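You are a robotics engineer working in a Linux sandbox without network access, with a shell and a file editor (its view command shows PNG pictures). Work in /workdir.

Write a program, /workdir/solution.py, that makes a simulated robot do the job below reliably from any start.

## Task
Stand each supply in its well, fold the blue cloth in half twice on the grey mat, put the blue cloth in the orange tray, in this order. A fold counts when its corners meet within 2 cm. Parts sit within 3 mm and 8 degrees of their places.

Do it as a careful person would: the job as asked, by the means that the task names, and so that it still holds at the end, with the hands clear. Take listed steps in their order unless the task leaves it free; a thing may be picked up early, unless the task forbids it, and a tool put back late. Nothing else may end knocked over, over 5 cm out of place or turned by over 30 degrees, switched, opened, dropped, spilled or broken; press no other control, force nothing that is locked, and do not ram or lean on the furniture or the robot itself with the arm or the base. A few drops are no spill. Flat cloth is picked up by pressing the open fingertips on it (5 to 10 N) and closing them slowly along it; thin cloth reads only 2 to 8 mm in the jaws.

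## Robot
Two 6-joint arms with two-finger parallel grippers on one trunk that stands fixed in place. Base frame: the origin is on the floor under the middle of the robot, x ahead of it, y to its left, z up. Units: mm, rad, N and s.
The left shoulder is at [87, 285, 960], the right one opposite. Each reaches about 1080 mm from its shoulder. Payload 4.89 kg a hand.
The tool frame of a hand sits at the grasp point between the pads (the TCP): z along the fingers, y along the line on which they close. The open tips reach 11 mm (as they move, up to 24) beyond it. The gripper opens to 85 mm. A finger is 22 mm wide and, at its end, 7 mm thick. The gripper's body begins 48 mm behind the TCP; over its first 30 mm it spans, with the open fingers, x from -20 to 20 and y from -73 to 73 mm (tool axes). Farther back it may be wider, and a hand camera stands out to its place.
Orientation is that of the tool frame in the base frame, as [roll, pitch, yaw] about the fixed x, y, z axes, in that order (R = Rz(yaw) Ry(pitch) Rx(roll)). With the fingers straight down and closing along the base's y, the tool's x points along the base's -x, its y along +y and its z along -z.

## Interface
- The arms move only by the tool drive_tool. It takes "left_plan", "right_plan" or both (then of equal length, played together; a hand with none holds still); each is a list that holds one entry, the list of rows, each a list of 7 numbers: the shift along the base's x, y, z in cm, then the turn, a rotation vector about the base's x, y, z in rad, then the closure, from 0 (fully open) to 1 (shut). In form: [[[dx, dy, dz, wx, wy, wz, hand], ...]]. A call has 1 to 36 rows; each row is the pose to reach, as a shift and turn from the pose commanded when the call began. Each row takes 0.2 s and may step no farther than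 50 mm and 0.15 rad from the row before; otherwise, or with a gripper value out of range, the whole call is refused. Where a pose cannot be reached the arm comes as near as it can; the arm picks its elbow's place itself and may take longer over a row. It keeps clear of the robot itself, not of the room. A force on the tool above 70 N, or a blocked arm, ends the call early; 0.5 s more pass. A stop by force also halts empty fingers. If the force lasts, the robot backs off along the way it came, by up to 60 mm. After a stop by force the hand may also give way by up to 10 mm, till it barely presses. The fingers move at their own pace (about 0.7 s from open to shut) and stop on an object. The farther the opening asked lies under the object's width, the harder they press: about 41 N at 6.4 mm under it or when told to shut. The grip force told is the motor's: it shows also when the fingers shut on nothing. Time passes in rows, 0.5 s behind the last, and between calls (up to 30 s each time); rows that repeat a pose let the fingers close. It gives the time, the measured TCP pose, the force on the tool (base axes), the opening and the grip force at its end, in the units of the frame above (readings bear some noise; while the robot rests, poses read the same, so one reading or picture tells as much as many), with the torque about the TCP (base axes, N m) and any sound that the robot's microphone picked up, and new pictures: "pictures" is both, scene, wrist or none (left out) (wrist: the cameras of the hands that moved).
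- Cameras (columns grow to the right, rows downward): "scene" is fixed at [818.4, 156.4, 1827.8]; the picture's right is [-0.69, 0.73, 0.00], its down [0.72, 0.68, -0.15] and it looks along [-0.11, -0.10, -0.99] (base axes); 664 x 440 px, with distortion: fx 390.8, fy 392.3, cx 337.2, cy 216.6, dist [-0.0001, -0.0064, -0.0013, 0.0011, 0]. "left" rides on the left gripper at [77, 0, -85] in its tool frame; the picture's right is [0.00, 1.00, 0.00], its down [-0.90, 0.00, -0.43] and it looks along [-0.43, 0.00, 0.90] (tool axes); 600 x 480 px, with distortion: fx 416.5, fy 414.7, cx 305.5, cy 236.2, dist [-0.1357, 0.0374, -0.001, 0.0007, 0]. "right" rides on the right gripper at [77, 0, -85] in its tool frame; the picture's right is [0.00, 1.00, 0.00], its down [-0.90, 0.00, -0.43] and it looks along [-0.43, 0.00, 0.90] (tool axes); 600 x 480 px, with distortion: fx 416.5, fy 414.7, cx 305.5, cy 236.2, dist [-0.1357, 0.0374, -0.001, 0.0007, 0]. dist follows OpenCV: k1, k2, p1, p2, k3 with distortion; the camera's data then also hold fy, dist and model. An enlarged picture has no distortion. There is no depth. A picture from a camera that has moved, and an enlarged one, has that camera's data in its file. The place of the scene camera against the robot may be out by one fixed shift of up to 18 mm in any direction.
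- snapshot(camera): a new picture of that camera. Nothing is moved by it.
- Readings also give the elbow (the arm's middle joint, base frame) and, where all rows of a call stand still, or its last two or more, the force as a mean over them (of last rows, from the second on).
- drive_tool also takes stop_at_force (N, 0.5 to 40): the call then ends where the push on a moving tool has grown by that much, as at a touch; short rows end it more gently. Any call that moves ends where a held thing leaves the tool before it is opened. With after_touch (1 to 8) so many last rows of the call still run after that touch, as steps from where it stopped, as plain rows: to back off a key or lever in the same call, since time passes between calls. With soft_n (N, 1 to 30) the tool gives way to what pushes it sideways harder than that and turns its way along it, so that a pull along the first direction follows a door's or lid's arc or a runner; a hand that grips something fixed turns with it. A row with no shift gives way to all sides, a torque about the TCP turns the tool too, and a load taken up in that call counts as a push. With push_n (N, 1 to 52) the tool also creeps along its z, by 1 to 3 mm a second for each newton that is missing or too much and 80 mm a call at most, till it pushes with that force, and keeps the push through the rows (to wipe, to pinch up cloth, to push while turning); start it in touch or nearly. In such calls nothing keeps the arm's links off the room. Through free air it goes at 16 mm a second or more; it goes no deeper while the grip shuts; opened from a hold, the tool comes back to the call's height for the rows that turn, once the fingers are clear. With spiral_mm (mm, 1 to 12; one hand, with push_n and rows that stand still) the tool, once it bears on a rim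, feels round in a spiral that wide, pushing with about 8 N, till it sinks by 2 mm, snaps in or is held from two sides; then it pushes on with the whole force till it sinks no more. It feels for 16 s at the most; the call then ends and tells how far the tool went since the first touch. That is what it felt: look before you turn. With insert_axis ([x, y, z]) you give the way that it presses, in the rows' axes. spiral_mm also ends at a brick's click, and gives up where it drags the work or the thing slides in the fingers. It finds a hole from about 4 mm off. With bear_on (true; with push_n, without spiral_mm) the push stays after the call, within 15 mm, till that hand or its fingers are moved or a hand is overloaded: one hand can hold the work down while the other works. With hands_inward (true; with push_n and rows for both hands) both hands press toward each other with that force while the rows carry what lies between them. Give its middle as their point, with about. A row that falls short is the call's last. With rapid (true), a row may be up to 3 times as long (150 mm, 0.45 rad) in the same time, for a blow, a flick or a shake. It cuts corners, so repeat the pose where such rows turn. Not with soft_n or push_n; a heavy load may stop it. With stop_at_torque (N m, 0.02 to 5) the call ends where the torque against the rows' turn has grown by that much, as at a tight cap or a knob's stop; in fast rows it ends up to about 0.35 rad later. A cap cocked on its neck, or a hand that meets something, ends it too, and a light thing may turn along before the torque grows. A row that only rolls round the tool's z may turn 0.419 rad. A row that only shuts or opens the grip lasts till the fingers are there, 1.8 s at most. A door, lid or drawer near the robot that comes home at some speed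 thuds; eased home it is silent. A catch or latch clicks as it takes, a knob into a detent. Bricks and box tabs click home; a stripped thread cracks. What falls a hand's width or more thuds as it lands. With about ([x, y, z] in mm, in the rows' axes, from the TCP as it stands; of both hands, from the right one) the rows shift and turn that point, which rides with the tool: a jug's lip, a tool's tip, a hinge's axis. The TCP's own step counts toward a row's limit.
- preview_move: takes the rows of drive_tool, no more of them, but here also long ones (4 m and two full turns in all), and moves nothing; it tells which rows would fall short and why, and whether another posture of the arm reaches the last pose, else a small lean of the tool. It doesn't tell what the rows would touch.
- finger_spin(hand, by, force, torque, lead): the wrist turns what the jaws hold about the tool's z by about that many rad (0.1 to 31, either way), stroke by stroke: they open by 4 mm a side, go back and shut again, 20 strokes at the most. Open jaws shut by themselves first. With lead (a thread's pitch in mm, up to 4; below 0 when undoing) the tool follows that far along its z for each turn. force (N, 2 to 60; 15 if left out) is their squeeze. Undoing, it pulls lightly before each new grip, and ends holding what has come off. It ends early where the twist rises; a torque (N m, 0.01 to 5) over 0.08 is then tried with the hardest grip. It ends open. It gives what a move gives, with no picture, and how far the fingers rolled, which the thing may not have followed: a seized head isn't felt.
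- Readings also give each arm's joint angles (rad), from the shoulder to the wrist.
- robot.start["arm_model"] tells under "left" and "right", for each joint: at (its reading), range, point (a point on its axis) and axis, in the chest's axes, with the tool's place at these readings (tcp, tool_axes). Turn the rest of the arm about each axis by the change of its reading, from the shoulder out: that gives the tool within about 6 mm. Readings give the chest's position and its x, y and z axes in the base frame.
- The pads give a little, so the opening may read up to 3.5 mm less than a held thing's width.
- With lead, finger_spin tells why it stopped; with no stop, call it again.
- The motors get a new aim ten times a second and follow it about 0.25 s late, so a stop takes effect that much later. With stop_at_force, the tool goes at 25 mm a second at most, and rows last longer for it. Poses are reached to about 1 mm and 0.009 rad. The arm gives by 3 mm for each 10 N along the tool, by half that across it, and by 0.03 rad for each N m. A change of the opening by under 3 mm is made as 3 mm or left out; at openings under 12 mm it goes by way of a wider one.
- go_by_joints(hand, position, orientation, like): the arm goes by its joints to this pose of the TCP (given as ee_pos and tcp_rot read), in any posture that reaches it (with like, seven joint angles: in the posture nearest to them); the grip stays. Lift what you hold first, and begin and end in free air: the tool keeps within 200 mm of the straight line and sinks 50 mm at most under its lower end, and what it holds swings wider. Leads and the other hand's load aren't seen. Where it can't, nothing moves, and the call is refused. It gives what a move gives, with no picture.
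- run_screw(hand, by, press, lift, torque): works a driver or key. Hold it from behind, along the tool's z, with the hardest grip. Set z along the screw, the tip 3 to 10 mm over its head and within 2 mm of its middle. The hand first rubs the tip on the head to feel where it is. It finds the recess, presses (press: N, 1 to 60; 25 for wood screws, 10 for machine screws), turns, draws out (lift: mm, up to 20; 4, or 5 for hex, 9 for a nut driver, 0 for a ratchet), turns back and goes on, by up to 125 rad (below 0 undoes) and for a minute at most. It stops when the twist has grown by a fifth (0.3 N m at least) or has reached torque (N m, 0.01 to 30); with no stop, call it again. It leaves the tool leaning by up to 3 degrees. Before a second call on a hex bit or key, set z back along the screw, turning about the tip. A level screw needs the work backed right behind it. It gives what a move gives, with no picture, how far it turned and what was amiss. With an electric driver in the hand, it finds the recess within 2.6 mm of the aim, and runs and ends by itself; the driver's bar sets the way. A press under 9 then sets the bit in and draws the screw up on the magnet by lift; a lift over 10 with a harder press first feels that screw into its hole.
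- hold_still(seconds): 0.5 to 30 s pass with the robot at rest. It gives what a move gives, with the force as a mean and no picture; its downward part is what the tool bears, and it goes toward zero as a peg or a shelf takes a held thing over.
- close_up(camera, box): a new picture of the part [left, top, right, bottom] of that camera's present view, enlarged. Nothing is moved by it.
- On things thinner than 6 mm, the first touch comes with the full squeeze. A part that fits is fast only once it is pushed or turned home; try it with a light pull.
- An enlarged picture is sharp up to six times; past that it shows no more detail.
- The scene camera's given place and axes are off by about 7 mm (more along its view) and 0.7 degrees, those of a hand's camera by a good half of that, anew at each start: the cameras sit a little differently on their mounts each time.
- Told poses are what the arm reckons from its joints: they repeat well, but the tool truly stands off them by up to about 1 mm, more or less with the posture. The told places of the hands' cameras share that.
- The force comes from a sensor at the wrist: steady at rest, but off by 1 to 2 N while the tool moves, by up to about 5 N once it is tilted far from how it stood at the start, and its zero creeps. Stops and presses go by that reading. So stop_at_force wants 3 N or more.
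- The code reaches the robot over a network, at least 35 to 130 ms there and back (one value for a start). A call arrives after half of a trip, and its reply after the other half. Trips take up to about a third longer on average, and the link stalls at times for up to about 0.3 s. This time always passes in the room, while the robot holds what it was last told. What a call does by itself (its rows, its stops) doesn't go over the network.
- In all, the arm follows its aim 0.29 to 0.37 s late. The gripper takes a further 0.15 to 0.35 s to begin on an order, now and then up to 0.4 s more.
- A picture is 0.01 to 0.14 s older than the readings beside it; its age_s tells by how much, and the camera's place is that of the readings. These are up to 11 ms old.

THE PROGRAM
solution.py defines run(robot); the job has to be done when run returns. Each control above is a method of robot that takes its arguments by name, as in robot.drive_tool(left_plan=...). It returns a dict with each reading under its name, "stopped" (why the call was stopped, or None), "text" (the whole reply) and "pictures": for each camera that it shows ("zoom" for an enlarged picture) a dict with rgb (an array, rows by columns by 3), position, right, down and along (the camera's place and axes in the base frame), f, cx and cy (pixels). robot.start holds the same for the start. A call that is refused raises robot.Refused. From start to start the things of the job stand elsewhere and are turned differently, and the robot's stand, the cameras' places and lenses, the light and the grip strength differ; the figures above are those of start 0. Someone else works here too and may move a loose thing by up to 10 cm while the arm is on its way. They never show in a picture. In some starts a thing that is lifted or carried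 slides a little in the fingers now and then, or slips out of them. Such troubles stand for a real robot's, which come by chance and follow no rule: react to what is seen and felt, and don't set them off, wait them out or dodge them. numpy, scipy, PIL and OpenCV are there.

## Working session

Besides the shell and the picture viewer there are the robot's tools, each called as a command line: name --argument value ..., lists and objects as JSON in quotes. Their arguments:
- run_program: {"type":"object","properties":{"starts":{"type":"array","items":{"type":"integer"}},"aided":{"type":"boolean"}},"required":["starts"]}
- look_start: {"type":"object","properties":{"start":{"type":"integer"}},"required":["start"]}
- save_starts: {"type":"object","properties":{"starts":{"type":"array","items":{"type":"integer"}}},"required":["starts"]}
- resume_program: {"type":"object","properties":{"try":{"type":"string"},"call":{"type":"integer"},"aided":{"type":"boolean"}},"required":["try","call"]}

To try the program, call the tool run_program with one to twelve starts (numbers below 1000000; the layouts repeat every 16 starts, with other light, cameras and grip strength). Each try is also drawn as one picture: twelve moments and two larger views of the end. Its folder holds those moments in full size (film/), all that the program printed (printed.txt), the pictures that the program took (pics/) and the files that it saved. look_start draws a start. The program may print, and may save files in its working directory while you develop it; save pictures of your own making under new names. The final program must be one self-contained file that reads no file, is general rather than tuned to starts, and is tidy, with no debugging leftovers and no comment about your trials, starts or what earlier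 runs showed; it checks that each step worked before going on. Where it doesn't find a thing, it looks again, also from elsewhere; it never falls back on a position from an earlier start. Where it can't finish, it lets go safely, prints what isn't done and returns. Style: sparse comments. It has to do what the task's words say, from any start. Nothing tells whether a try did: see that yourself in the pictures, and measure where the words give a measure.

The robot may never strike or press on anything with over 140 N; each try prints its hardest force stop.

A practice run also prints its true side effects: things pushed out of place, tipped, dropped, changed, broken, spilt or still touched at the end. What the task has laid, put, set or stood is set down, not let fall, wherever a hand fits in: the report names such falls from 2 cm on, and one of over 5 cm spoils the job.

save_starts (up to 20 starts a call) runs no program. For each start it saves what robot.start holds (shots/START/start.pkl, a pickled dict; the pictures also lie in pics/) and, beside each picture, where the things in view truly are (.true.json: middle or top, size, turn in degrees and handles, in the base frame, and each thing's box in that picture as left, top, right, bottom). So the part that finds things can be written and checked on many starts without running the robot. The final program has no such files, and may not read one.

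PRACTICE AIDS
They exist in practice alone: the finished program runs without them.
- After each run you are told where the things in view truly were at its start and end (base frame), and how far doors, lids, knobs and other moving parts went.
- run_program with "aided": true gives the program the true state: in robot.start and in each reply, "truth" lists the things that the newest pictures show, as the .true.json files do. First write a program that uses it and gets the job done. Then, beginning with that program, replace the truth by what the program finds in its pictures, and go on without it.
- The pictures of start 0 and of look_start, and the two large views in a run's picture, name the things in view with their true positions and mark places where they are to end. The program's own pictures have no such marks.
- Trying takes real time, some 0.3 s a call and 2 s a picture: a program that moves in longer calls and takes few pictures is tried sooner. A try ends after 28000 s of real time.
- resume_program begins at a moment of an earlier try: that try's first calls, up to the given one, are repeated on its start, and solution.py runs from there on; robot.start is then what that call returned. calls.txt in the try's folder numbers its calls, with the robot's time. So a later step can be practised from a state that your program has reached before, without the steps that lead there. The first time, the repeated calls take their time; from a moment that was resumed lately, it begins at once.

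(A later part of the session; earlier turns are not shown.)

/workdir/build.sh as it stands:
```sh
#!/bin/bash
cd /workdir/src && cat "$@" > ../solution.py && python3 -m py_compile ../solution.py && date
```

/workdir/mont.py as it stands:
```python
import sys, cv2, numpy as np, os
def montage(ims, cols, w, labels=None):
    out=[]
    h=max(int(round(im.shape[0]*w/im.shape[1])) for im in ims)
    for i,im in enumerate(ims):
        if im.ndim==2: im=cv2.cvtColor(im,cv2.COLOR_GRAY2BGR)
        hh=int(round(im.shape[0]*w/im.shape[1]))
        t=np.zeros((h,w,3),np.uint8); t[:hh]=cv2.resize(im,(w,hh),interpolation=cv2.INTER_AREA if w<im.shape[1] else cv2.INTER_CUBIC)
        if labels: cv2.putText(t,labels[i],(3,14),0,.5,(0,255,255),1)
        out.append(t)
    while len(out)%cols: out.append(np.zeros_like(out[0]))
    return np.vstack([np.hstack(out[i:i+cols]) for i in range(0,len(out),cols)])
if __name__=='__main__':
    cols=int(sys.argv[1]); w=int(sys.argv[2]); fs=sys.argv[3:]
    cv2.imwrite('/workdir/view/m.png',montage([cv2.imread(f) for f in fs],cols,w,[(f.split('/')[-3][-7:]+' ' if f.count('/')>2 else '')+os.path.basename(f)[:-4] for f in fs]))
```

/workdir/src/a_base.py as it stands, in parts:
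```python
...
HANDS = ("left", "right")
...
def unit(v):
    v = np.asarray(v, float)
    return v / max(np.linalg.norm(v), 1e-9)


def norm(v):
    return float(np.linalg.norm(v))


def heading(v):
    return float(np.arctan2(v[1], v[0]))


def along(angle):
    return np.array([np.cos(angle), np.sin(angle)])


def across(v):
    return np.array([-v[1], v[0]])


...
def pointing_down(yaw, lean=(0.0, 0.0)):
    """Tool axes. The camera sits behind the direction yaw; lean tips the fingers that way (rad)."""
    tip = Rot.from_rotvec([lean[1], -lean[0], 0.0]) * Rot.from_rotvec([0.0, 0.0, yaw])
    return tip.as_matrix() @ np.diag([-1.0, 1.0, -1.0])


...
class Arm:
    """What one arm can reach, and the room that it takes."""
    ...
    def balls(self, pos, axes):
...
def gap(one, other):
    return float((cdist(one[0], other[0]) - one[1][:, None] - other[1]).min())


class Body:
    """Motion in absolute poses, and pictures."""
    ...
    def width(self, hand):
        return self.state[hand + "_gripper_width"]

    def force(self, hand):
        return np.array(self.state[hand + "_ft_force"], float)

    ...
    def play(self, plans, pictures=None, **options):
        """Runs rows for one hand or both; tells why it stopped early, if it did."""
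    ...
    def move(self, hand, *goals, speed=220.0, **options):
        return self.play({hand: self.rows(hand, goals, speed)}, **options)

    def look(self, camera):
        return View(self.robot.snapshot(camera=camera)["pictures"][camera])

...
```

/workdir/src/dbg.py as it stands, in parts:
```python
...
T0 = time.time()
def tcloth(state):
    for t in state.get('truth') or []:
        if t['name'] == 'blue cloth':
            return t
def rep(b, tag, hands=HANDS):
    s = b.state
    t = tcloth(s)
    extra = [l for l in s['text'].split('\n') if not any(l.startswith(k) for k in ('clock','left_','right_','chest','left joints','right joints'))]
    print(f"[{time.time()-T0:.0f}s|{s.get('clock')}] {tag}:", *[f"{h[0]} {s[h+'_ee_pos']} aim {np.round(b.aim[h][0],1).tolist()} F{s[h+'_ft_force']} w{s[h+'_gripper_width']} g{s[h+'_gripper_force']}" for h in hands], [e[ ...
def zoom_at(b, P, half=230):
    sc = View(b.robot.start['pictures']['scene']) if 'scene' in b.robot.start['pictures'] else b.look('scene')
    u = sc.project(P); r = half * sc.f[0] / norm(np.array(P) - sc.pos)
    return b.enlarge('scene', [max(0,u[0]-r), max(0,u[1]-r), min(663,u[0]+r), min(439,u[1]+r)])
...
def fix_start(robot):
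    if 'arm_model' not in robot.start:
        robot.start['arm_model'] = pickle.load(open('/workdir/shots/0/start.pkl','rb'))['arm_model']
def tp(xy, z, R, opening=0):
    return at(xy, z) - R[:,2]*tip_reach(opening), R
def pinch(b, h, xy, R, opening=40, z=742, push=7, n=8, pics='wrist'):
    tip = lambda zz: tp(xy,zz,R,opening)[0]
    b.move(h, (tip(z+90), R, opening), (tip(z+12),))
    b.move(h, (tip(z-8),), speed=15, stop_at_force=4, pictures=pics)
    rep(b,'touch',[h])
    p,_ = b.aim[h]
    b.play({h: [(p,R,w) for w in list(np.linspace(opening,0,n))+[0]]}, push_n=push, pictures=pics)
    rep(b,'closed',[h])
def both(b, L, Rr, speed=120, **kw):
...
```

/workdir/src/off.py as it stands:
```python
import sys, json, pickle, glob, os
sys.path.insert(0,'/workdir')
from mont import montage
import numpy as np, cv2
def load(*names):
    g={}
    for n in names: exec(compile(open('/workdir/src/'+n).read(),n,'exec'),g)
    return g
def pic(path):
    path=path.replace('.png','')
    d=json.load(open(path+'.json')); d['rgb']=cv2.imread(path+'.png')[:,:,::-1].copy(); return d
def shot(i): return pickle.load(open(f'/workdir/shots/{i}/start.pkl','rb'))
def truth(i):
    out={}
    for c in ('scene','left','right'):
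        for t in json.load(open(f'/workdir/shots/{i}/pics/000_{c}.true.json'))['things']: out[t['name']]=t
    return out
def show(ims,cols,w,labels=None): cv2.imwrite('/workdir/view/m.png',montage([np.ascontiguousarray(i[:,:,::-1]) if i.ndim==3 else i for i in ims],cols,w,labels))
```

run_program --starts '[6]' --aided true

```text
start 6: the program ran to its end; ended at 43 s after 16 calls; force stops 0; side effects: none; picture: runs/004_start6/film.png
truly, at the start (base frame, mm): glue stick middle [797.0, 190.0, 784.0], turned -104.0 degrees; small alcohol bottle middle [690.0, 417.0, 792.0], turned -92.0 degrees; grease pot middle [694.0, 339.0, 768.0], turned -96.0 degrees; dust brush middle [646.0, 245.0, 779.0], turned -93.0 degrees; scouring block middle [785.0, 288.0, 770.0], turned -160.0 degrees; blue cloth middle [774.0, -30.0, 761.0], its own corners [[764.0, 78.0, 743.0], [785.0, -15.0, 743.0], [860.0, -85.0, 743.0], [682.0, -43.0, 743.0]], 30% lying open; grey mat top [815.0, -50.0, 742.0], turned -90.0 degrees; care tray top [800.0, -370.0, 744.0], turned -90.0 degrees; orange tray middle [800.0, -370.0, 751.0], turned -90.0 degrees
truly, at the end (base frame, mm): glue stick middle [797.0, 190.0, 784.0], turned -104.0 degrees; small alcohol bottle middle [690.0, 417.0, 792.0], turned -92.0 degrees; grease pot middle [694.0, 339.0, 768.0], turned -96.0 degrees; dust brush middle [646.0, 245.0, 779.0], turned -93.0 degrees; scouring block middle [785.0, 288.0, 770.0], turned -160.0 degrees; blue cloth middle [793.0, 55.0, 751.0], its own corners [[850.0, 175.0, 771.0], [770.0, 35.0, 743.0], [869.0, 91.0, 751.0], [645.0, 46.0, 743.0]], 47% lying open; grey mat top [815.0, -50.0, 742.0], turned -90.0 degrees; care tray top [800.0, -370.0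, 744.0], turned -90.0 degrees; orange tray middle [800.0, -370.0, 751.0], turned -90.0 degrees
, 743], [863, -16, 840], [791, 27, 1030]], 0.17, 1048.0)
min gap 98.84720788949937 spare [47.491123852909595, 76.78444685543934]
[70s|27.7] stretch190: l [800.4, 50.9, 1062.6] aim [800.0, 50.9, 1063.0] F[0.2, -0.6, -0.6] w2.0 g31.2 r [799.9, -151.4, 1059.9] aim [800.0, -150.9, 1063.0] F[-0.2, 0.6, 0.1] w0.0 g20.3 [] ([[755, 110, 838], [769, 14, 743], [865, 17, 840], [792, 42, 1030]], 0.16, 1048.0)
min gap 128.84720788949937 spare [52.643895440218444, 80.3067660123744]
[74s|28.9] stretch210: l [800.0, 60.4, 1063.1] aim [800.0, 60.9, 1063.0] F[0.5, -1.1, -1.0] w2.0 g31.2 r [799.8, -161.2, 1059.8] aim [800.0, -160.9, 1063.0] F[-0.1, 0.6, -0.3] w0.0 g19.4 [] ([[751, 117, 840], [771, 22, 743], [869, 22, 841], [792, 51, 1031]], 0.16, 1048.0)
min gap 146.34720788949937 spare [55.54143493839172, 82.24287745264212]
[77s|30.1] stretch225: l [800.6, 68.4, 1062.6] aim [800.0, 68.4, 1063.0] F[0.7, -0.7, -0.8] w2.0 g31.2 r [799.2, -168.6, 1059.8] aim [800.0, -168.4, 1063.0] F[0.2, 1.2, 0.5] w0.0 g19.3 [] ([[753, 128, 839], [772, 26, 743], [866, 36, 840], [792, 59, 1030]], 0.16, 1048.0)
min gap 142.68857421835503 spare [35.29945731418945, 63.26618576044484]
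[83s|32.2] out: l [917.8, 63.5, 1030.9] aim [918.1, 63.3, 1031.9] F[0.3, 1.5, -0.5] w2.0 g30.8 r [917.7, -163.3, 1028.7] aim [918.1, -163.3, 1031.9] F[0.1, 0.5, 0.0] w0.0 g19.9 [] ([[938, 177, 816], [816, 53, 744], [987, 50, 809], [920, 54, 996]], 0.21, 1016.0)
min gap 142.68857421835503 spare [48.2017818868718, 76.66592333015285]
[91s|34.8] half: l [799.9, 63.2, 872.8] aim [800.0, 63.4, 873.0] F[0.5, -0.4, -0.8] w2.0 g30.5 r [799.3, -163.9, 869.4] aim [800.0, -163.4, 873.0] F[-0.5, 0.3, 0.8] w0.0 g19.7 [] ([[913, 137, 742], [816, 52, 745], [962, 46, 750], [792, 54, 839]], 0.33, 857.0)
min gap 143.84720788949937 spare [136.27814986985436, 167.36652019109863]
[102s|37.2] down: l [660.5, 63.2, 771.2] aim [660.0, 63.4, 771.0] F[0.5, -0.6, -0.1] w2.0 g30.2 r [660.2, -163.7, 768.2] aim [660.0, -163.4, 771.0] F[1.5, 1.0, 1.7] w0.0 g19.2 [] ([[850, 175, 771], [770, 35, 744], [869, 91, 751], [649, 55, 743]], 0.47, 779.0)
min gap 143.84720788949937 spare [259.9973888210113, 297.9659611065191]
min gap 143.84720788949937 spare [243.7612069335437, 278.44632553278143]
[113s|42.6] done: l [616.6, 431.3, 1076.1] aim [616.4, 431.0, 1076.4] F[0.6, -0.5, -0.5] w35.3 g0.0 r [529.4, -184.3, 1017.6] aim [529.8, -184.1, 1021.3] F[-0.4, 0.6, 0.1] w34.7 g0.1 [] ([[850, 175, 771], [770, 35, 743], [869, 91, 751], [645, 46, 743]], 0.47, 779.0)
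```

```bash
cd /workdir; head -6 runs/004_start6/printed.txt | cut -c1-260; cd runs/004_start6/pics; python3 /workdir/mont.py 3 440 $(ls *_left.png | sed -n 2,3p) $(ls *_right.png | sed -n '2,4p') *zoom.png
```

```text
[8s|5.2] touch: l [700.0, -37.9, 767.7] aim [700.0, -37.9, 767.7] F[-0.4, -0.4, 1.2] w40.3 g0.0 ['stopped in row 5 (left hand): the force on the tool changed by as much'] ([[764, 79, 743], [786, -15, 743], [860, -85, 743], [682, -43, 743]], 0.3, 806.0)
[30s|13.9] closed: l [701.0, -37.8, 769.4] aim [701.0, -37.8, 769.4] F[1.4, -0.2, 7.5] w4.9 g3.8 [] ([[764, 79, 743], [786, -15, 743], [859, -84, 743], [689, -45, 743]], 0.32, 803.0)
[44s|19.2] touch: r [842.0, -91.2, 767.8] aim [842.0, -91.2, 767.8] F[0.3, 0.6, 1.4] w40.3 g0.2 ['stopped in row 6 (right hand): the force on the tool changed by as muc'] ([[764, 79, 743], [786, -15, 743], [859, -82, 743], [689, -46, 743]], 0.31, 803.0)
[55s|22.8] closed: r [842.6, -90.8, 769.5] aim [842.6, -90.8, 769.5] F[0.2, 0.6, 5.8] w0.0 g20.2 [] ([[764, 79, 743], [786, -15, 743], [839, -84, 743], [690, -46, 743]], 0.3, 804.0)
min gap 52.36308149991983 spare [45.72200320725199, 75.55368342022143]
[66s|26.3] up: l [799.8, 35.9, 1062.8] aim [800.0, 35.9, 1063.0] F[-0.2, -0.5, -0.7] w2.0 g31.0 r [799.4, -136.6, 1059.3] aim [800.0, -135.9, 1063.0] F[-0.9, 1.0, 0.2] w0.0 g19.3 [] ([[764, 122, 841], [768, 10, 743], [863, -16, 840], [791, 27, 1030]], 0.17, 10
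```

View /workdir/view/m.png

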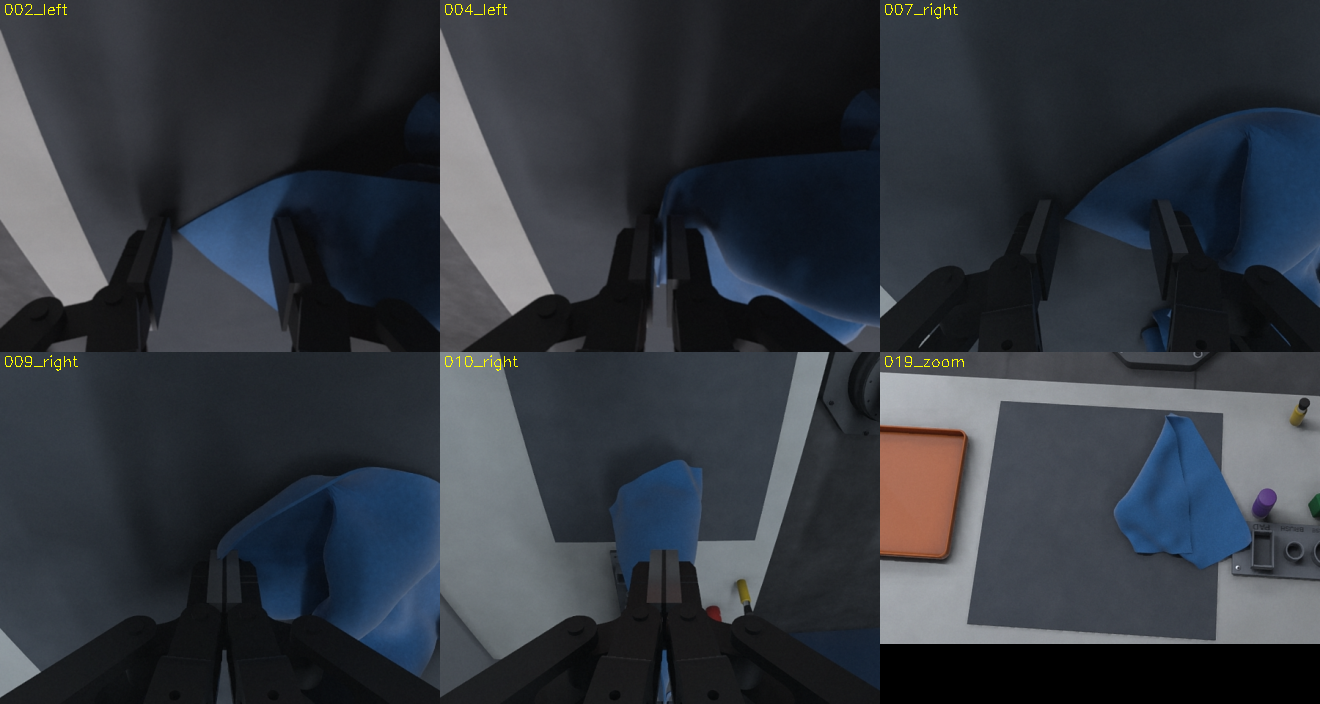

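```bash
cd /workdir && cat >> src/dbg.py <<'EOF'
def layout(robot):
    return int(os.getcwd().split('start')[-1].split('_')[0]) % 16
def tthing(state, name):
    for t in state.get('truth') or []:
        if t['name'] == name: return t
def quiet_end():
    print(('.'*99+'\n')*0)
EOF
cat > src/logwrap.py <<'EOF'

_run = run
def run(robot):
    import sys, traceback
    keep = sys.stdout
    sys.stdout = open('log.txt', 'w', buffering=1)
    fix_start(robot)
    try:
        _run(robot)
    except Exception:
        traceback.print_exc(file=sys.stdout); traceback.print_exc(file=keep)
    finally:
        sys.stdout = keep
EOF
cat > src/exp.py <<'EOF'

def run(robot):
    b = Body(robot)
    k = layout(robot)
    mx,my,_ = tthing(robot.start,'grey mat')['top']
    ins, op = {6:(30,40),2:(36,50),3:(24,30),13:(28,50)}[k]
    RL = pointing_down(-1.57, along(-1.57)*.25); RR = pointing_down(1.57, along(1.57)*.25)
    for h,i,R,sg in (('left',3,RL,1),('right',2,RR,-1)):
        for t in range(3):
            c = np.array(tcloth(b.state)['own_corners'])
            pinch(b,h,c[i,:2]+[sg*(ins+5*t),0],R,opening=op+8*t,pics=None)
            if b.width(h)>1: break
            b.look(h)
            b.move(h,(b.aim[h][0]+[0,0,30],None,40))
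    both(b,[tp([mx-95,my+50],900,RL),tp([mx-15,my+80],1040,RL)],[tp([mx+15,my-50],900,RR),tp([mx-15,my-80],1040,RR)]); rep(b,'up')
    for d in (175,190,205,220):
        both(b,[tp([mx-15,my+d/2],1040,RL)],[tp([mx-15,my-d/2],1040,RR)],speed=25,stop_at_force=3); rep(b,f'stretch{d}')
        if b.state['stopped'] or abs(b.force('left')[1]-b.force('right')[1])>5: break
    b.look('left'); b.look('right')
    d=b.aim['left'][0][1]-b.aim['right'][0][1]-12-8
    RL2 = pointing_down(-1.57, [.3,-.25]); RR2 = pointing_down(1.57, [.3,.25])
    yl,yr=my+d/2,my-d/2
    both(b,[tp([925,yl],1010,RL2)],[tp([925,yr],1010,RR2)]); rep(b,'out')
    both(b,[tp([900,yl],960,RL2),tp([800,yl],850,RL)],[tp([900,yr],960,RR2),tp([800,yr],850,RR)]); rep(b,'half')
    both(b,[tp([690,yl],770,RL),tp([660,yl],748,RL)],[tp([690,yr],770,RR),tp([660,yr],748,RR)],pictures='wrist'); rep(b,'down')
    both(b,[(None,None,35)],[(None,None,35)])
    both(b,[tp([660,yl],850,RL),b.home['left']],[tp([660,yr],850,RR),b.home['right']],speed=200); rep(b,'done')
    zoom_at(b,[mx-25,my,742])
EOF
./build.sh a_base.py dbg.py exp.py logwrap.py
```

```text
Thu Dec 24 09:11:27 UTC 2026
```

run_program --starts '[6,2,3,13]' --aided true

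```text
start 6: the program ran to its end; ended at 41 s after 17 calls; force stops 0; side effects: none; picture: runs/005_start6/film.png
truly, at the start (base frame, mm): glue stick middle [797.0, 190.0, 784.0], turned -104.0 degrees; small alcohol bottle middle [690.0, 417.0, 792.0], turned -92.0 degrees; grease pot middle [694.0, 339.0, 768.0], turned -96.0 degrees; dust brush middle [646.0, 245.0, 779.0], turned -93.0 degrees; scouring block middle [785.0, 288.0, 770.0], turned -160.0 degrees; blue cloth middle [774.0, -30.0, 761.0], its own corners [[764.0, 78.0, 743.0], [785.0, -15.0, 743.0], [860.0, -85.0, 743.0], [682.0, -43.0, 743.0]], 30% lying open; grey mat top [815.0, -50.0, 742.0], turned -90.0 degrees; care tray top [800.0, -370.0, 744.0], turned -90.0 degrees; orange tray middle [800.0, -370.0, 751.0], turned -90.0 degrees
truly, at the end (base frame, mm): glue stick middle [797.0, 190.0, 784.0], turned -104.0 degrees; small alcohol bottle middle [690.0, 417.0, 792.0], turned -92.0 degrees; grease pot middle [694.0, 339.0, 768.0], turned -96.0 degrees; dust brush middle [646.0, 245.0, 779.0], turned -93.0 degrees; scouring block middle [785.0, 288.0, 770.0], turned -160.0 degrees; blue cloth middle [744.0, -36.0, 744.0], its own corners [[844.0, 116.0, 743.0], [884.0, -132.0, 743.0], [667.0, -175.0, 746.0], [607.0, 53.0, 741.0]], 95% lying open; grey mat top [815.0, -50.0, 742.0], turned -90.0 degrees; care tray top [800.0, -370.0, 744.0], turned -90.0 degrees; orange tray middle [800.0, -370.0, 751.0], turned -90.0 degrees

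start 2: the program ran to its end; ended at 9 s after 6 calls; force stops 0; side effects: none; picture: runs/005_start2/film.png
truly, at the start (base frame, mm): glue stick middle [742.0, 267.0, 784.0], turned -133.0 degrees; small alcohol bottle middle [747.0, 171.0, 792.0], turned 13.0 degrees; grease pot middle [691.0, 213.0, 768.0], turned 10.0 degrees; dust brush middle [749.0, 341.0, 779.0], turned -82.0 degrees; scouring block middle [667.0, 461.0, 770.0], turned -125.0 degrees; blue cloth middle [765.0, -79.0, 760.0], its own corners [[751.0, 22.0, 743.0], [792.0, -55.0, 743.0], [854.0, -129.0, 743.0], [676.0, -105.0, 743.0]], 30% lying open; grey mat top [815.0, -50.0, 742.0], turned -90.0 degrees; care tray top [800.0, -370.0, 744.0], turned -90.0 degrees; orange tray middle [800.0, -370.0, 751.0], turned -90.0 degrees
truly, at the end (base frame, mm): glue stick middle [742.0, 267.0, 784.0], turned -133.0 degrees; small alcohol bottle middle [747.0, 171.0, 792.0], turned 13.0 degrees; grease pot middle [691.0, 213.0, 768.0], turned 10.0 degrees; dust brush middle [749.0, 341.0, 779.0], turned -82.0 degrees; scouring block middle [667.0, 461.0, 770.0], turned -125.0 degrees; blue cloth middle [765.0, -79.0, 760.0], its own corners [[751.0, 22.0, 743.0], [792.0, -55.0, 743.0], [854.0, -129.0, 743.0], [676.0, -105.0, 743.0]], 30% lying open; grey mat top [815.0, -50.0, 742.0], turned -90.0 degrees; care tray top [800.0, -370.0, 744.0], turned -90.0 degrees; orange tray middle [800.0, -370.0, 751.0], turned -90.0 degrees
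Traceback (most recent call last):
  File "solution.py", line 307, in run
    _run(robot)
    ~~~~^^^^^^^
  File "solution.py", line 281, in run
    pinch(b,h,c[i,:2]+[sg*(ins+5*t),0],R,opening=op+8*t,pics=None)
    ~~~~~^^^^^^^^^^^^^^^^^^^^^^^^^^^^^^^^^^^^^^^^^^^^^^^^^^^^^^^^^
  File "solution.py", line 248, in pinch
    b.play({h: [(p,R,w) for w in list(np.linspace(opening,0,n))+[0]]}, push_n=push, pictures=pics)
    ~~~~~~^^^^^^^^^^^^^^^^^^^^^^^^^^^^^^^^^^^^^^^^^^^^^^^^^^^^^^^^^^^^^^^^^^^^^^^^^^^^^^^^^^^^^^^^
  File "solution.py", line 196, in play
    self.state = self.robot.drive_tool(**call)
                 ~~~~~~~~~~~~~~~~~~~~~^^^^^^^^
Refused: row 1 steps farther than a row can; nothing moved

start 3: the program ran to its end; ended at 51 s after 21 calls; force stops 0; side effects: none; picture: runs/005_start3/film.png
truly, at the start (base frame, mm): glue stick middle [828.0, 563.0, 784.0], turned 91.0 degrees; small alcohol bottle middle [681.0, 275.0, 792.0], turned -94.0 degrees; grease pot middle [685.0, 467.0, 768.0], turned -75.0 degrees; dust brush middle [654.0, 393.0, 779.0], turned -100.0 degrees; scouring block middle [707.0, 333.0, 770.0], turned 101.0 degrees; blue cloth middle [755.0, 26.0, 760.0], its own corners [[741.0, 140.0, 744.0], [780.0, 48.0, 743.0], [845.0, -38.0, 743.0], [661.0, 13.0, 743.0]], 30% lying open; grey mat top [815.0, 50.0, 742.0], turned -90.0 degrees; care tray top [800.0, -270.0, 744.0], turned -90.0 degrees; orange tray middle [800.0, -270.0, 751.0], turned -90.0 degrees
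truly, at the end (base frame, mm): glue stick middle [828.0, 563.0, 784.0], turned 91.0 degrees; small alcohol bottle middle [681.0, 275.0, 792.0], turned -94.0 degrees; grease pot middle [685.0, 467.0, 768.0], turned -75.0 degrees; dust brush middle [654.0, 393.0, 779.0], turned -100.0 degrees; scouring block middle [707.0, 333.0, 770.0], turned 101.0 degrees; blue cloth middle [750.0, 34.0, 745.0], its own corners [[880.0, 155.0, 743.0], [856.0, -91.0, 760.0], [654.0, -11.0, 773.0], [630.0, 143.0, 741.0]], 84% lying open; grey mat top [815.0, 50.0, 742.0], turned -90.0 degrees; care tray top [800.0, -270.0, 744.0], turned -90.0 degrees; orange tray middle [800.0, -270.0, 751.0], turned -90.0 degrees

start 13: the program ran to its end; ended at 35 s after 16 calls; force stops 0; side effects: none; picture: runs/005_start13/film.png
truly, at the start (base frame, mm): glue stick middle [658.0, 247.0, 784.0], turned 48.0 degrees; small alcohol bottle middle [732.0, 240.0, 792.0], turned -35.0 degrees; grease pot middle [691.0, 316.0, 768.0], turned 31.0 degrees; dust brush middle [778.0, 444.0, 779.0], turned -91.0 degrees; scouring block middle [663.0, 375.0, 770.0], turned 71.0 degrees; blue cloth middle [823.0, -48.0, 759.0], its own corners [[791.0, 59.0, 744.0], [824.0, -27.0, 743.0], [923.0, -108.0, 743.0], [728.0, -76.0, 743.0]], 33% lying open; grey mat top [815.0, 0.0, 742.0], turned -90.0 degrees; care tray top [800.0, -320.0, 744.0], turned -90.0 degrees; orange tray middle [800.0, -320.0, 751.0], turned -90.0 degrees
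truly, at the end (base frame, mm): glue stick middle [658.0, 247.0, 784.0], turned 48.0 degrees; small alcohol bottle middle [732.0, 240.0, 792.0], turned -35.0 degrees; grease pot middle [691.0, 316.0, 768.0], turned 31.0 degrees; dust brush middle [778.0, 444.0, 779.0], turned -91.0 degrees; scouring block middle [663.0, 375.0, 770.0], turned 71.0 degrees; blue cloth middle [735.0, 10.0, 746.0], its own corners [[848.0, 141.0, 743.0], [848.0, -19.0, 754.0], [675.0, -102.0, 752.0], [626.0, 83.0, 741.0]], 74% lying open; grey mat top [815.0, 0.0, 742.0], turned -90.0 degrees; care tray top [800.0, -320.0, 744.0], turned -90.0 degrees; orange tray middle [800.0, -320.0, 751.0], turned -90.0 degrees
```

```bash
cd /workdir; for s in 6 2 3 13; do echo == $s; grep -v "min gap" runs/005_start$s/log.txt | grep -E "touch|closed|stretch2|up:|down|done" | sed -E 's/ aim \[[^]]*\]//g; s/: the force on the tool changed by as muc?h?//; s/\.[0-9]([],])/\1/g' | cut -c1-230; done; python3 mont.py 3 440 runs/005_start{6,3,13}/pics/*zoom.png $(for s in 6 3 13; do ls runs/005_start$s/pics/*_left.png | sed -n 2p; done)
```

```text
== 6
[9s|5] touch: l [711, -37, 767] F[-0, -0, 1] w40.3 g0.1 ['stopped in row 5 (left hand)'] ([[783, 82, 744], [786, -15, 743], [861, -85, 743], [676, -50, 743]], 0.33, 801.0)
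[18s|8] closed: l [712, -38, 768] F[1, -1, 7] w2.3 g30.6 [] ([[791, 85, 743], [785, -15, 743], [860, -85, 743], [694, -45, 743]], 0.32, 798.0)
[34s|13] touch: r [830, -90, 768] F[-0, 0, 1] w40.3 g0.1 ['stopped in row 5 (right hand)'] ([[791, 85, 743], [785, -15, 743], [860, -85, 743], [694, -45, 743]], 0.32, 798.0)
[55s|21] closed: r [831, -90, 769] F[1, 0, 6] w5.9 g3.8 [] ([[791, 85, 743], [785, -15, 743], [843, -84, 742], [694, -45, 743]], 0, 798.0)
[68s|24] up: l [799, 35, 1062] F[-0, -0, -0] w2.0 g31.0 r [798, -136, 1058] F[0, 1, 0] w2.0 g31.2 [] ([[831, 116, 859], [820, -111, 811], [801, -125, 1021], [775, 30, 1023]], 0.14, 1053.0)
[104s|33] down: l [660, 46, 771] F[0, -0, 0] w2.0 g30.7 r [660, -146, 771] F[3, 1, 11] w1.3 g30.0 [] ([[847, 117, 743], [884, -132, 743], [669, -138, 745], [632, 40, 743]], 0.86, 766.0)
[114s|40] done: l [616, 431, 1076] F[0, -0, 0] w35.3 g0.0 r [527, -183, 1016] F[0, -0, -0] w35.3 g0.0 [] ([[844, 116, 743], [884, -132, 743], [667, -175, 746], [607, 53, 741]], 0.95, 760.0)
== 2
[5s|4] touch: l [711, -98, 849] F[-0, 0, 0] w50.4 g0.0 ['left hand out of reach, approached as far as the arm can: row 2 (row 2'] ([[751, 22, 743], [792, -55, 743], [854, -129, 743], [676, -105, 743]], 0, 796.0)
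[5s|5] closed: l [711, -98, 848] F[0, 0, -0] w50.4 g0.1 ['left hand out of reach, approached as far as the arm can: row 1 (row 1'] ([[751, 22, 743], [792, -55, 743], [854, -129, 743], [676, -105, 743]], 0, 796.0)
[8s|8] touch: r [679, -121, 964] F[0, -0, 0] w50.4 g0.0 ['right hand out of reach, approached as far as the arm can: row 2 (row '] ([[751, 22, 743], [792, -55, 743], [854, -129, 743], [676, -105, 743]], 0, 796.0)
== 3
[7s|5] touch: l [685, 19, 769] F[0, -0, 2] w30.2 g0.0 ['stopped in row 5 (left hand)'] ([[741, 140, 744], [780, 48, 743], [845, -38, 743], [658, 13, 743]], 0.32, 805.0)
[29s|13] closed: l [685, 18, 769] F[0, 0, 7] w2.5 g14.0 [] ([[748, 142, 744], [780, 48, 743], [845, -40, 744], [672, 11, 743]], 0, 802.0)
[47s|18] touch: r [820, -45, 768] F[-0, 0, 1] w30.2 g0.1 ['stopped in row 5 (right hand)'] ([[747, 142, 744], [780, 48, 743], [847, -36, 743], [672, 11, 743]], 0.31, 802.0)
[61s|23] closed: r [821, -45, 769] F[0, 1, 7] w0.0 g36.2 [] ([[747, 142, 744], [780, 48, 743], [838, -41, 743], [672, 11, 743]], 0, 802.0)
[75s|28] touch: r [816, -43, 768] F[0, 0, 0] w36.7 g0.4 ['stopped in row 4 (right hand)'] ([[747, 142, 744], [780, 48, 743], [846, -38, 743], [672, 11, 743]], 0.31, 802.0)
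[88s|32] closed: r [817, -42, 769] F[1, 1, 6] w1.4 g45.0 [] ([[747, 141, 744], [780, 48, 743], [831, -39, 742], [672, 11, 743]], 0.29, 801.0)
[102s|36] up: l [799, 136, 1063] F[-0, -0, -0] w2.5 g13.5 r [799, -36, 1058] F[0, -0, -2] w1.4 g44.7 [] ([[786, 174, 823], [844, -17, 819], [811, -37, 1024], [792, 129, 1026]], 0.12, 1055.0)
[128s|45] down: l [659, 138, 771] F[0, 0, 0] w2.5 g13.6 r [659, -38, 771] F[1, 0, 1] w1.4 g45.1 [] ([[883, 160, 743], [863, -85, 762], [675, -40, 744], [647, 131, 743]], 0.81, 772.0)
[141s|50] done: l [573, 410, 1024] F[0, -0, 0] w35.3 g0.0 r [549, -109, 1052] F[-0, -0, -0] w34.9 g0.0 [] ([[880, 155, 743], [856, -91, 760], [654, -11, 773], [630, 143, 741]], 0.84, 773.0)
== 13
[7s|5] touch: l [755, -70, 766] F[-0, 1, -0] w50.4 g0.1 ['stopped in row 5 (left hand)'] ([[791, 60, 744], [824, -27, 743], [923, -108, 743], [725, -77, 743]], 0.34, 808.0)
[15s|8] closed: l [756, -71, 768] F[1, -0, 7] w2.3 g24.9 [] ([[822, 83, 743], [824, -27, 743], [921, -111, 743], [747, -80, 743]], 0.35, 794.0)
[29s|13] touch: r [893, -115, 766] F[0, -0, 0] w50.4 g0.1 ['stopped in row 5 (right hand)'] ([[822, 83, 743], [824, -27, 743], [923, -111, 743], [747, -80, 743]], 0.36, 794.0)
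[45s|17] closed: r [893, -115, 768] F[-2, -0, 7] w2.3 g18.1 [] ([[823, 86, 743], [826, -24, 743], [895, -110, 743], [747, -80, 743]], 0.34, 794.0)
[60s|21] up: l [800, 85, 1062] F[0, -0, -1] w2.3 g24.1 r [799, -86, 1058] F[0, 2, -1] w2.3 g17.8 [] ([[806, 146, 850], [892, -49, 876], [802, -82, 1028], [794, 77, 1029]], 0.16, 1057.0)
[92s|29] down: l [659, 86, 772] F[1, -0, 1] w2.3 g25.0 r [659, -86, 772] F[0, 2, 0] w2.3 g18.2 [] ([[848, 141, 743], [844, -13, 752], [663, -82, 744], [650, 78, 743]], 0.66, 770.0)
[100s|34] done: l [543, 329, 1048] F[0, -0, -0] w35.6 g0.0 r [609, -136, 1075] F[-0, -0, -0] w35.6 g0.0 [] ([[848, 141, 743], [848, -19, 754], [675, -102, 752], [626, 83, 741]], 0.74, 775.0)
```

View /workdir/view/m.png

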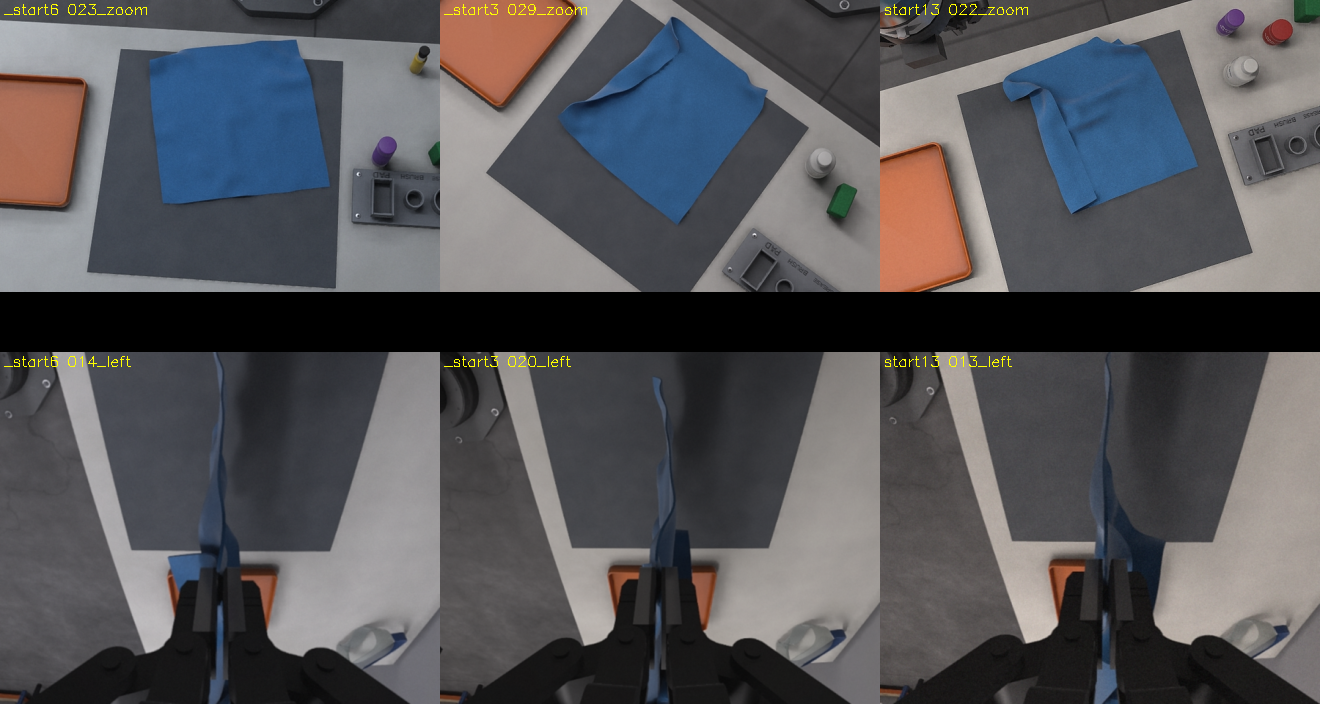

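```bash
cd /workdir; for s in 6 3 13; do echo == $s; grep -E "stretch|out:|half" runs/005_start$s/log.txt | sed -E 's/ aim \[[^]]*\]//g; s/: the force on the tool changed by as muc?h?//' | cut -c1-290; done; cd src; python3 -c "
from off import *
globals().update(load('a_base.py','dbg.py'))
s=shot(2); A={h:Arm(s,h) for h in HANDS}
h='right';R=Rot.from_euler('xyz',s[h+'_tcp_rot']).as_matrix(); p=np.array(s[h+'_ee_pos'])
L=np.array([711,-98,849.]),pointing_down(-1.57,along(-1.57)*.25)
print(gap(A['left'].balls(*L),A['right'].balls(p,R)))
"
```

```text
== 6
[72s|25.8] stretch175: l [800.4, 43.4, 1062.6] F[0.3, -0.8, -0.7] w2.0 g30.8 r [798.7, -142.8, 1057.8] F[0.1, 1.5, 0.2] w2.0 g31.1 [] ([[820, 123, 857], [813, -112, 812], [802, -132, 1021], [777, 37, 1020]], 0.15, 1051.0)
[75s|26.9] stretch190: l [799.6, 49.9, 1062.4] F[0.3, -3.0, -0.3] w2.0 g31.0 r [798.5, -149.6, 1057.9] F[0.8, 3.8, 0.0] w2.0 g31.0 [] ([[800, 122, 854], [801, -114, 817], [802, -139, 1023], [775, 43, 1022]], 0.13, 1056.0)
[85s|29.0] out: l [918.4, 47.3, 1032.1] F[0.7, 0.8, -0.6] w2.0 g30.7 r [916.6, -145.8, 1027.5] F[0.7, 0.8, -1.0] w1.6 g31.0 [] ([[943, 123, 826], [950, -114, 785], [931, -136, 994], [903, 41, 990]], 0.18, 1023.0)
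[95s|31.6] half: l [800.0, 46.6, 873.1] F[0.6, -1.0, -0.5] w2.0 g31.0 r [798.7, -146.7, 868.7] F[-0.2, 2.0, 0.2] w1.6 g31.0 [] ([[870, 123, 743], [920, -108, 743], [804, -138, 832], [774, 41, 835]], 0.47, 866.0)
== 3
[105s|37.9] stretch175: l [800.4, 142.4, 1063.0] F[0.4, -2.0, 0.2] w2.5 g13.8 r [799.3, -42.3, 1058.3] F[0.7, 1.4, -0.4] w1.4 g44.6 ['stopped in row 2 (right hand)'] ([[787, 172, 824], [837, -24, 818], [809, -42, 1022], [792, 135, 1027]], 0.1, 1059.0)
[114s|40.2] out: l [917.7, 138.2, 1032.2] F[0.7, 0.1, 0.5] w2.5 g13.1 r [918.2, -37.8, 1032.2] F[-0.7, 0.2, 0.6] w1.4 g44.8 [] ([[936, 171, 793], [976, -33, 794], [940, -39, 1003], [921, 132, 994]], 0.15, 1026.0)
[121s|42.8] half: l [799.6, 138.5, 873.9] F[0.7, 0.1, 0.2] w2.5 g13.8 r [799.8, -38.6, 873.5] F[-0.1, -0.6, -0.4] w1.4 g45.0 [] ([[904, 180, 743], [926, -23, 748], [813, -39, 840], [793, 131, 837]], 0.47, 867.0)
== 13
[63s|22.8] stretch175: l [800.2, 89.8, 1062.6] F[-0.6, -2.0, -1.1] w2.3 g25.2 r [800.0, -90.6, 1057.4] F[0.2, 2.7, -1.1] w2.3 g17.4 ['stopped in row 2 (right hand)'] ([[795, 145, 847], [873, -61, 865], [802, -86, 1027], [794, 81, 1029]], 0.12, 1059.0)
[74s|24.9] out: l [918.3, 86.9, 1031.7] F[0.8, 0.9, -0.6] w2.3 g24.4 r [918.3, -86.2, 1033.0] F[0.0, 0.9, -0.6] w2.3 g17.3 [] ([[943, 132, 817], [1010, -51, 849], [929, -82, 1004], [923, 78, 997]], 0.14, 1029.0)
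[82s|27.4] half: l [799.7, 86.5, 873.4] F[-0.1, 0.3, -0.4] w2.3 g24.7 r [799.9, -86.7, 874.5] F[-0.2, 0.4, -0.6] w2.3 g18.1 [] ([[883, 136, 743], [894, -26, 754], [802, -82, 843], [795, 78, 839]], 0.36, 868.0)
-2.1899904513814192
```

```bash
cd /workdir && python3 - <<'EOF'
s=open('src/dbg.py').read()
a=s.index('def rep('); b=s.index('def zoom_at')
s=s[:a]+'''def rep(b, tag, hands=HANDS):
    s = b.state
    t = tcloth(s)
    extra = [l for l in s['text'].split('\\n') if not any(l.startswith(k) for k in ('clock','left_','right_','chest','left joints','right joints'))]
    f=lambda v,n=0: ' '.join(f'{x:.{n}f}' for x in v)
    print(f"[{time.time()-T0:.0f}|{s.get('clock')}] {tag}:", *[f"{h[0].upper()}({f(s[h+'_ee_pos'],1)}) F({f(s[h+'_ft_force'],1)}) w{s[h+'_gripper_width']}" for h in hands], *[e[:28] if 'as much' in e else e[:200] for e in extra], ('|'.join(f(c) for c in t['own_corners']), t['lies_open'], t['top_z']) if t and 'own_corners' in t else t, flush=True)
'''+s[b:]
s+='''
def pinch2(b, P, R, opening=36, push=7, n=5, z=742):
    T=lambda h,zz: tp(P[h],zz,R[h],opening)+(opening,)
    both(b,*[[T(h,z+80),T(h,z+12)] for h in HANDS],speed=200)
    both(b,*[[T(h,z-6)] for h in HANDS],speed=15,stop_at_force=4); rep(b,'touch')
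    b.play({h: [(*b.aim[h],w) for w in [opening]*3+list(np.linspace(opening,12,n))[1:]+[0]] for h in HANDS}, push_n=push); rep(b,'closed')
'''
open('src/dbg.py','w').write(s)
EOF
cat > src/exp.py <<'EOF'

def run(robot):
    b = Body(robot)
    b.state = robot.hold_still(seconds=.5)
    c = np.array(tcloth(b.state)['own_corners'])[:,:2]
    u = unit(c[0]-c[1]); d = across(u)   # u: right->left, d: far->near
    g, side, op = 22, 16, 36
    P = {'left': c[0]-u*side+d*g, 'right': c[1]+u*side+d*g}
    inw = {'left': -u, 'right': u}
    R = {h: pointing_down(heading(inw[h]), inw[h]*.1) for h in HANDS}
    pinch2(b,P,R,op)
    b.look('left'); b.look('right')
    c = np.array(tcloth(b.state)['own_corners'])[:,:2]
    e = g+op/2
    mid = (c[2]+c[3])/2 - d*e
    W = norm(P['left']-P['right'])
    u2 = unit(c[3]-c[2])
    Q = {'left': mid+u2*W/2, 'right': mid-u2*W/2}
    Rl = lambda h,l: pointing_down(heading(inw[h]), inw[h]*.1 - d*l)
    T = lambda h,t,z,l: tp(P[h]+(Q[h]-P[h])*t, 742+z, Rl(h,l))
    both(b,*[[T(h,.1,35,0),T(h,.45,75,.3),T(h,.75,55,.5)] for h in HANDS],speed=80,pictures='wrist'); rep(b,'mid')
    both(b,*[[T(h,1,16,.6)] for h in HANDS],speed=60,pictures='wrist'); rep(b,'end')
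    both(b,[(None,None,30)],[(None,None,30)],pictures='wrist'); rep(b,'open')
    both(b,*[[T(h,1.25,60,.6),T(h,1.3,120,.3),b.home[h]] for h in HANDS],speed=120); rep(b,'done')
    print(tcloth(b.state))
    zoom_at(b,[750,-50,742],180)
EOF
./build.sh a_base.py dbg.py exp.py logwrap.py
```

```text
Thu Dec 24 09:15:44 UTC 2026
```

resume_program --try "005_start6" --call 17 --aided true

```text
start 6: the program ran to its end; ended at 68 s after 12 calls; force stops 0; side effects: none; picture: runs/006_start6/film.png
truly, at the start (base frame, mm): glue stick middle [797.0, 190.0, 784.0], turned -104.0 degrees; small alcohol bottle middle [690.0, 417.0, 792.0], turned -92.0 degrees; grease pot middle [694.0, 339.0, 768.0], turned -96.0 degrees; dust brush middle [646.0, 245.0, 779.0], turned -93.0 degrees; scouring block middle [785.0, 288.0, 770.0], turned -160.0 degrees; blue cloth middle [774.0, -30.0, 761.0], its own corners [[764.0, 78.0, 743.0], [785.0, -15.0, 743.0], [860.0, -85.0, 743.0], [682.0, -43.0, 743.0]], 30% lying open; grey mat top [815.0, -50.0, 742.0], turned -90.0 degrees; care tray top [800.0, -370.0, 744.0], turned -90.0 degrees; orange tray middle [800.0, -370.0, 751.0], turned -90.0 degrees
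truly, at the end (base frame, mm): glue stick middle [797.0, 190.0, 784.0], turned -104.0 degrees; small alcohol bottle middle [690.0, 417.0, 792.0], turned -92.0 degrees; grease pot middle [694.0, 339.0, 768.0], turned -96.0 degrees; dust brush middle [646.0, 245.0, 779.0], turned -93.0 degrees; scouring block middle [785.0, 288.0, 770.0], turned -160.0 degrees; blue cloth middle [678.0, -64.0, 746.0], its own corners [[651.0, 62.0, 750.0], [733.0, -175.0, 747.0], [656.0, -195.0, 743.0], [585.0, 37.0, 740.0]], 46% lying open; grey mat top [815.0, -50.0, 742.0], turned -90.0 degrees; care tray top [800.0, -370.0, 744.0], turned -90.0 degrees; orange tray middle [800.0, -370.0, 751.0], turned -90.0 degrees
```

```bash
cd /workdir; grep -v "min gap" runs/006_start6/log.txt; cd runs/006_start6/pics; python3 /workdir/mont.py 3 440 $(ls *_left.png | tail -4) $(ls *_right.png | tail -1) $(ls *zoom.png | tail -1)
```

```text
[151|47.0] touch: L(824.9 98.8 767.7) F(0.6 0.3 1.3) w35.3 R(860.6 -121.9 767.9) F(-0.3 0.0 1.1) w35.3 stopped in row 5 (left hand) ('844 116 742|884 -132 743|666 -175 745|607 53 741', 0.95, 760.0)
[183|55.5] closed: L(825.2 98.8 768.7) F(1.9 0.2 7.0) w2.3 R(861.4 -121.5 769.2) F(1.1 0.3 7.6) w8.5 ('825 109 742|880 -131 743|672 -186 743|611 52 741', 0.93, 755.0)
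[202|58.8] mid: L(684.8 58.5 813.4) F(2.2 2.1 -0.2) w2.3 R(734.5 -158.7 813.5) F(1.0 0.5 -1.8) w2.3 ('695 70 790|765 -167 788|673 -186 743|611 52 741', 0.47, 801.0)
[211|60.8] end: L(639.6 44.8 773.9) F(2.2 2.1 0.2) w2.3 R(694.2 -170.9 773.7) F(0.8 1.0 -0.4) w2.3 ('653 57 752|728 -178 748|660 -195 743|599 46 741', 0.46, 762.0)
[218|62.4] open: L(639.4 45.3 774.1) F(2.0 2.8 2.0) w30.8 R(694.2 -171.1 774.2) F(1.1 -0.4 1.5) w29.5 ('659 63 758|734 -175 747|659 -194 743|591 40 741', 0.46, 770.0)
[225|68.2] done: L(615.9 430.8 1072.5) F(0.6 -0.3 -0.1) w30.4 R(527.3 -183.9 1012.9) F(0.0 -0.2 -0.6) w29.5 ('651 62 750|733 -175 747|656 -195 743|585 37 740', 0.46, 771.0)
{'name': 'blue cloth', 'centre': [678.0, -64.0, 746.0], 'corners': [[656.0, -195.0, 743.0], [766.0, -172.0, 751.0], [684.0, 72.0, 755.0], [585.0, 37.0, 740.0]], 'top_z': 771.0, 'own_corners': [[651.0, 62.0, 750.0], [733.0, -175.0, 747.0], [656.0, -195.0, 743.0], [585.0, 37.0, 740.0]], 'lies_open': 0.46}
```

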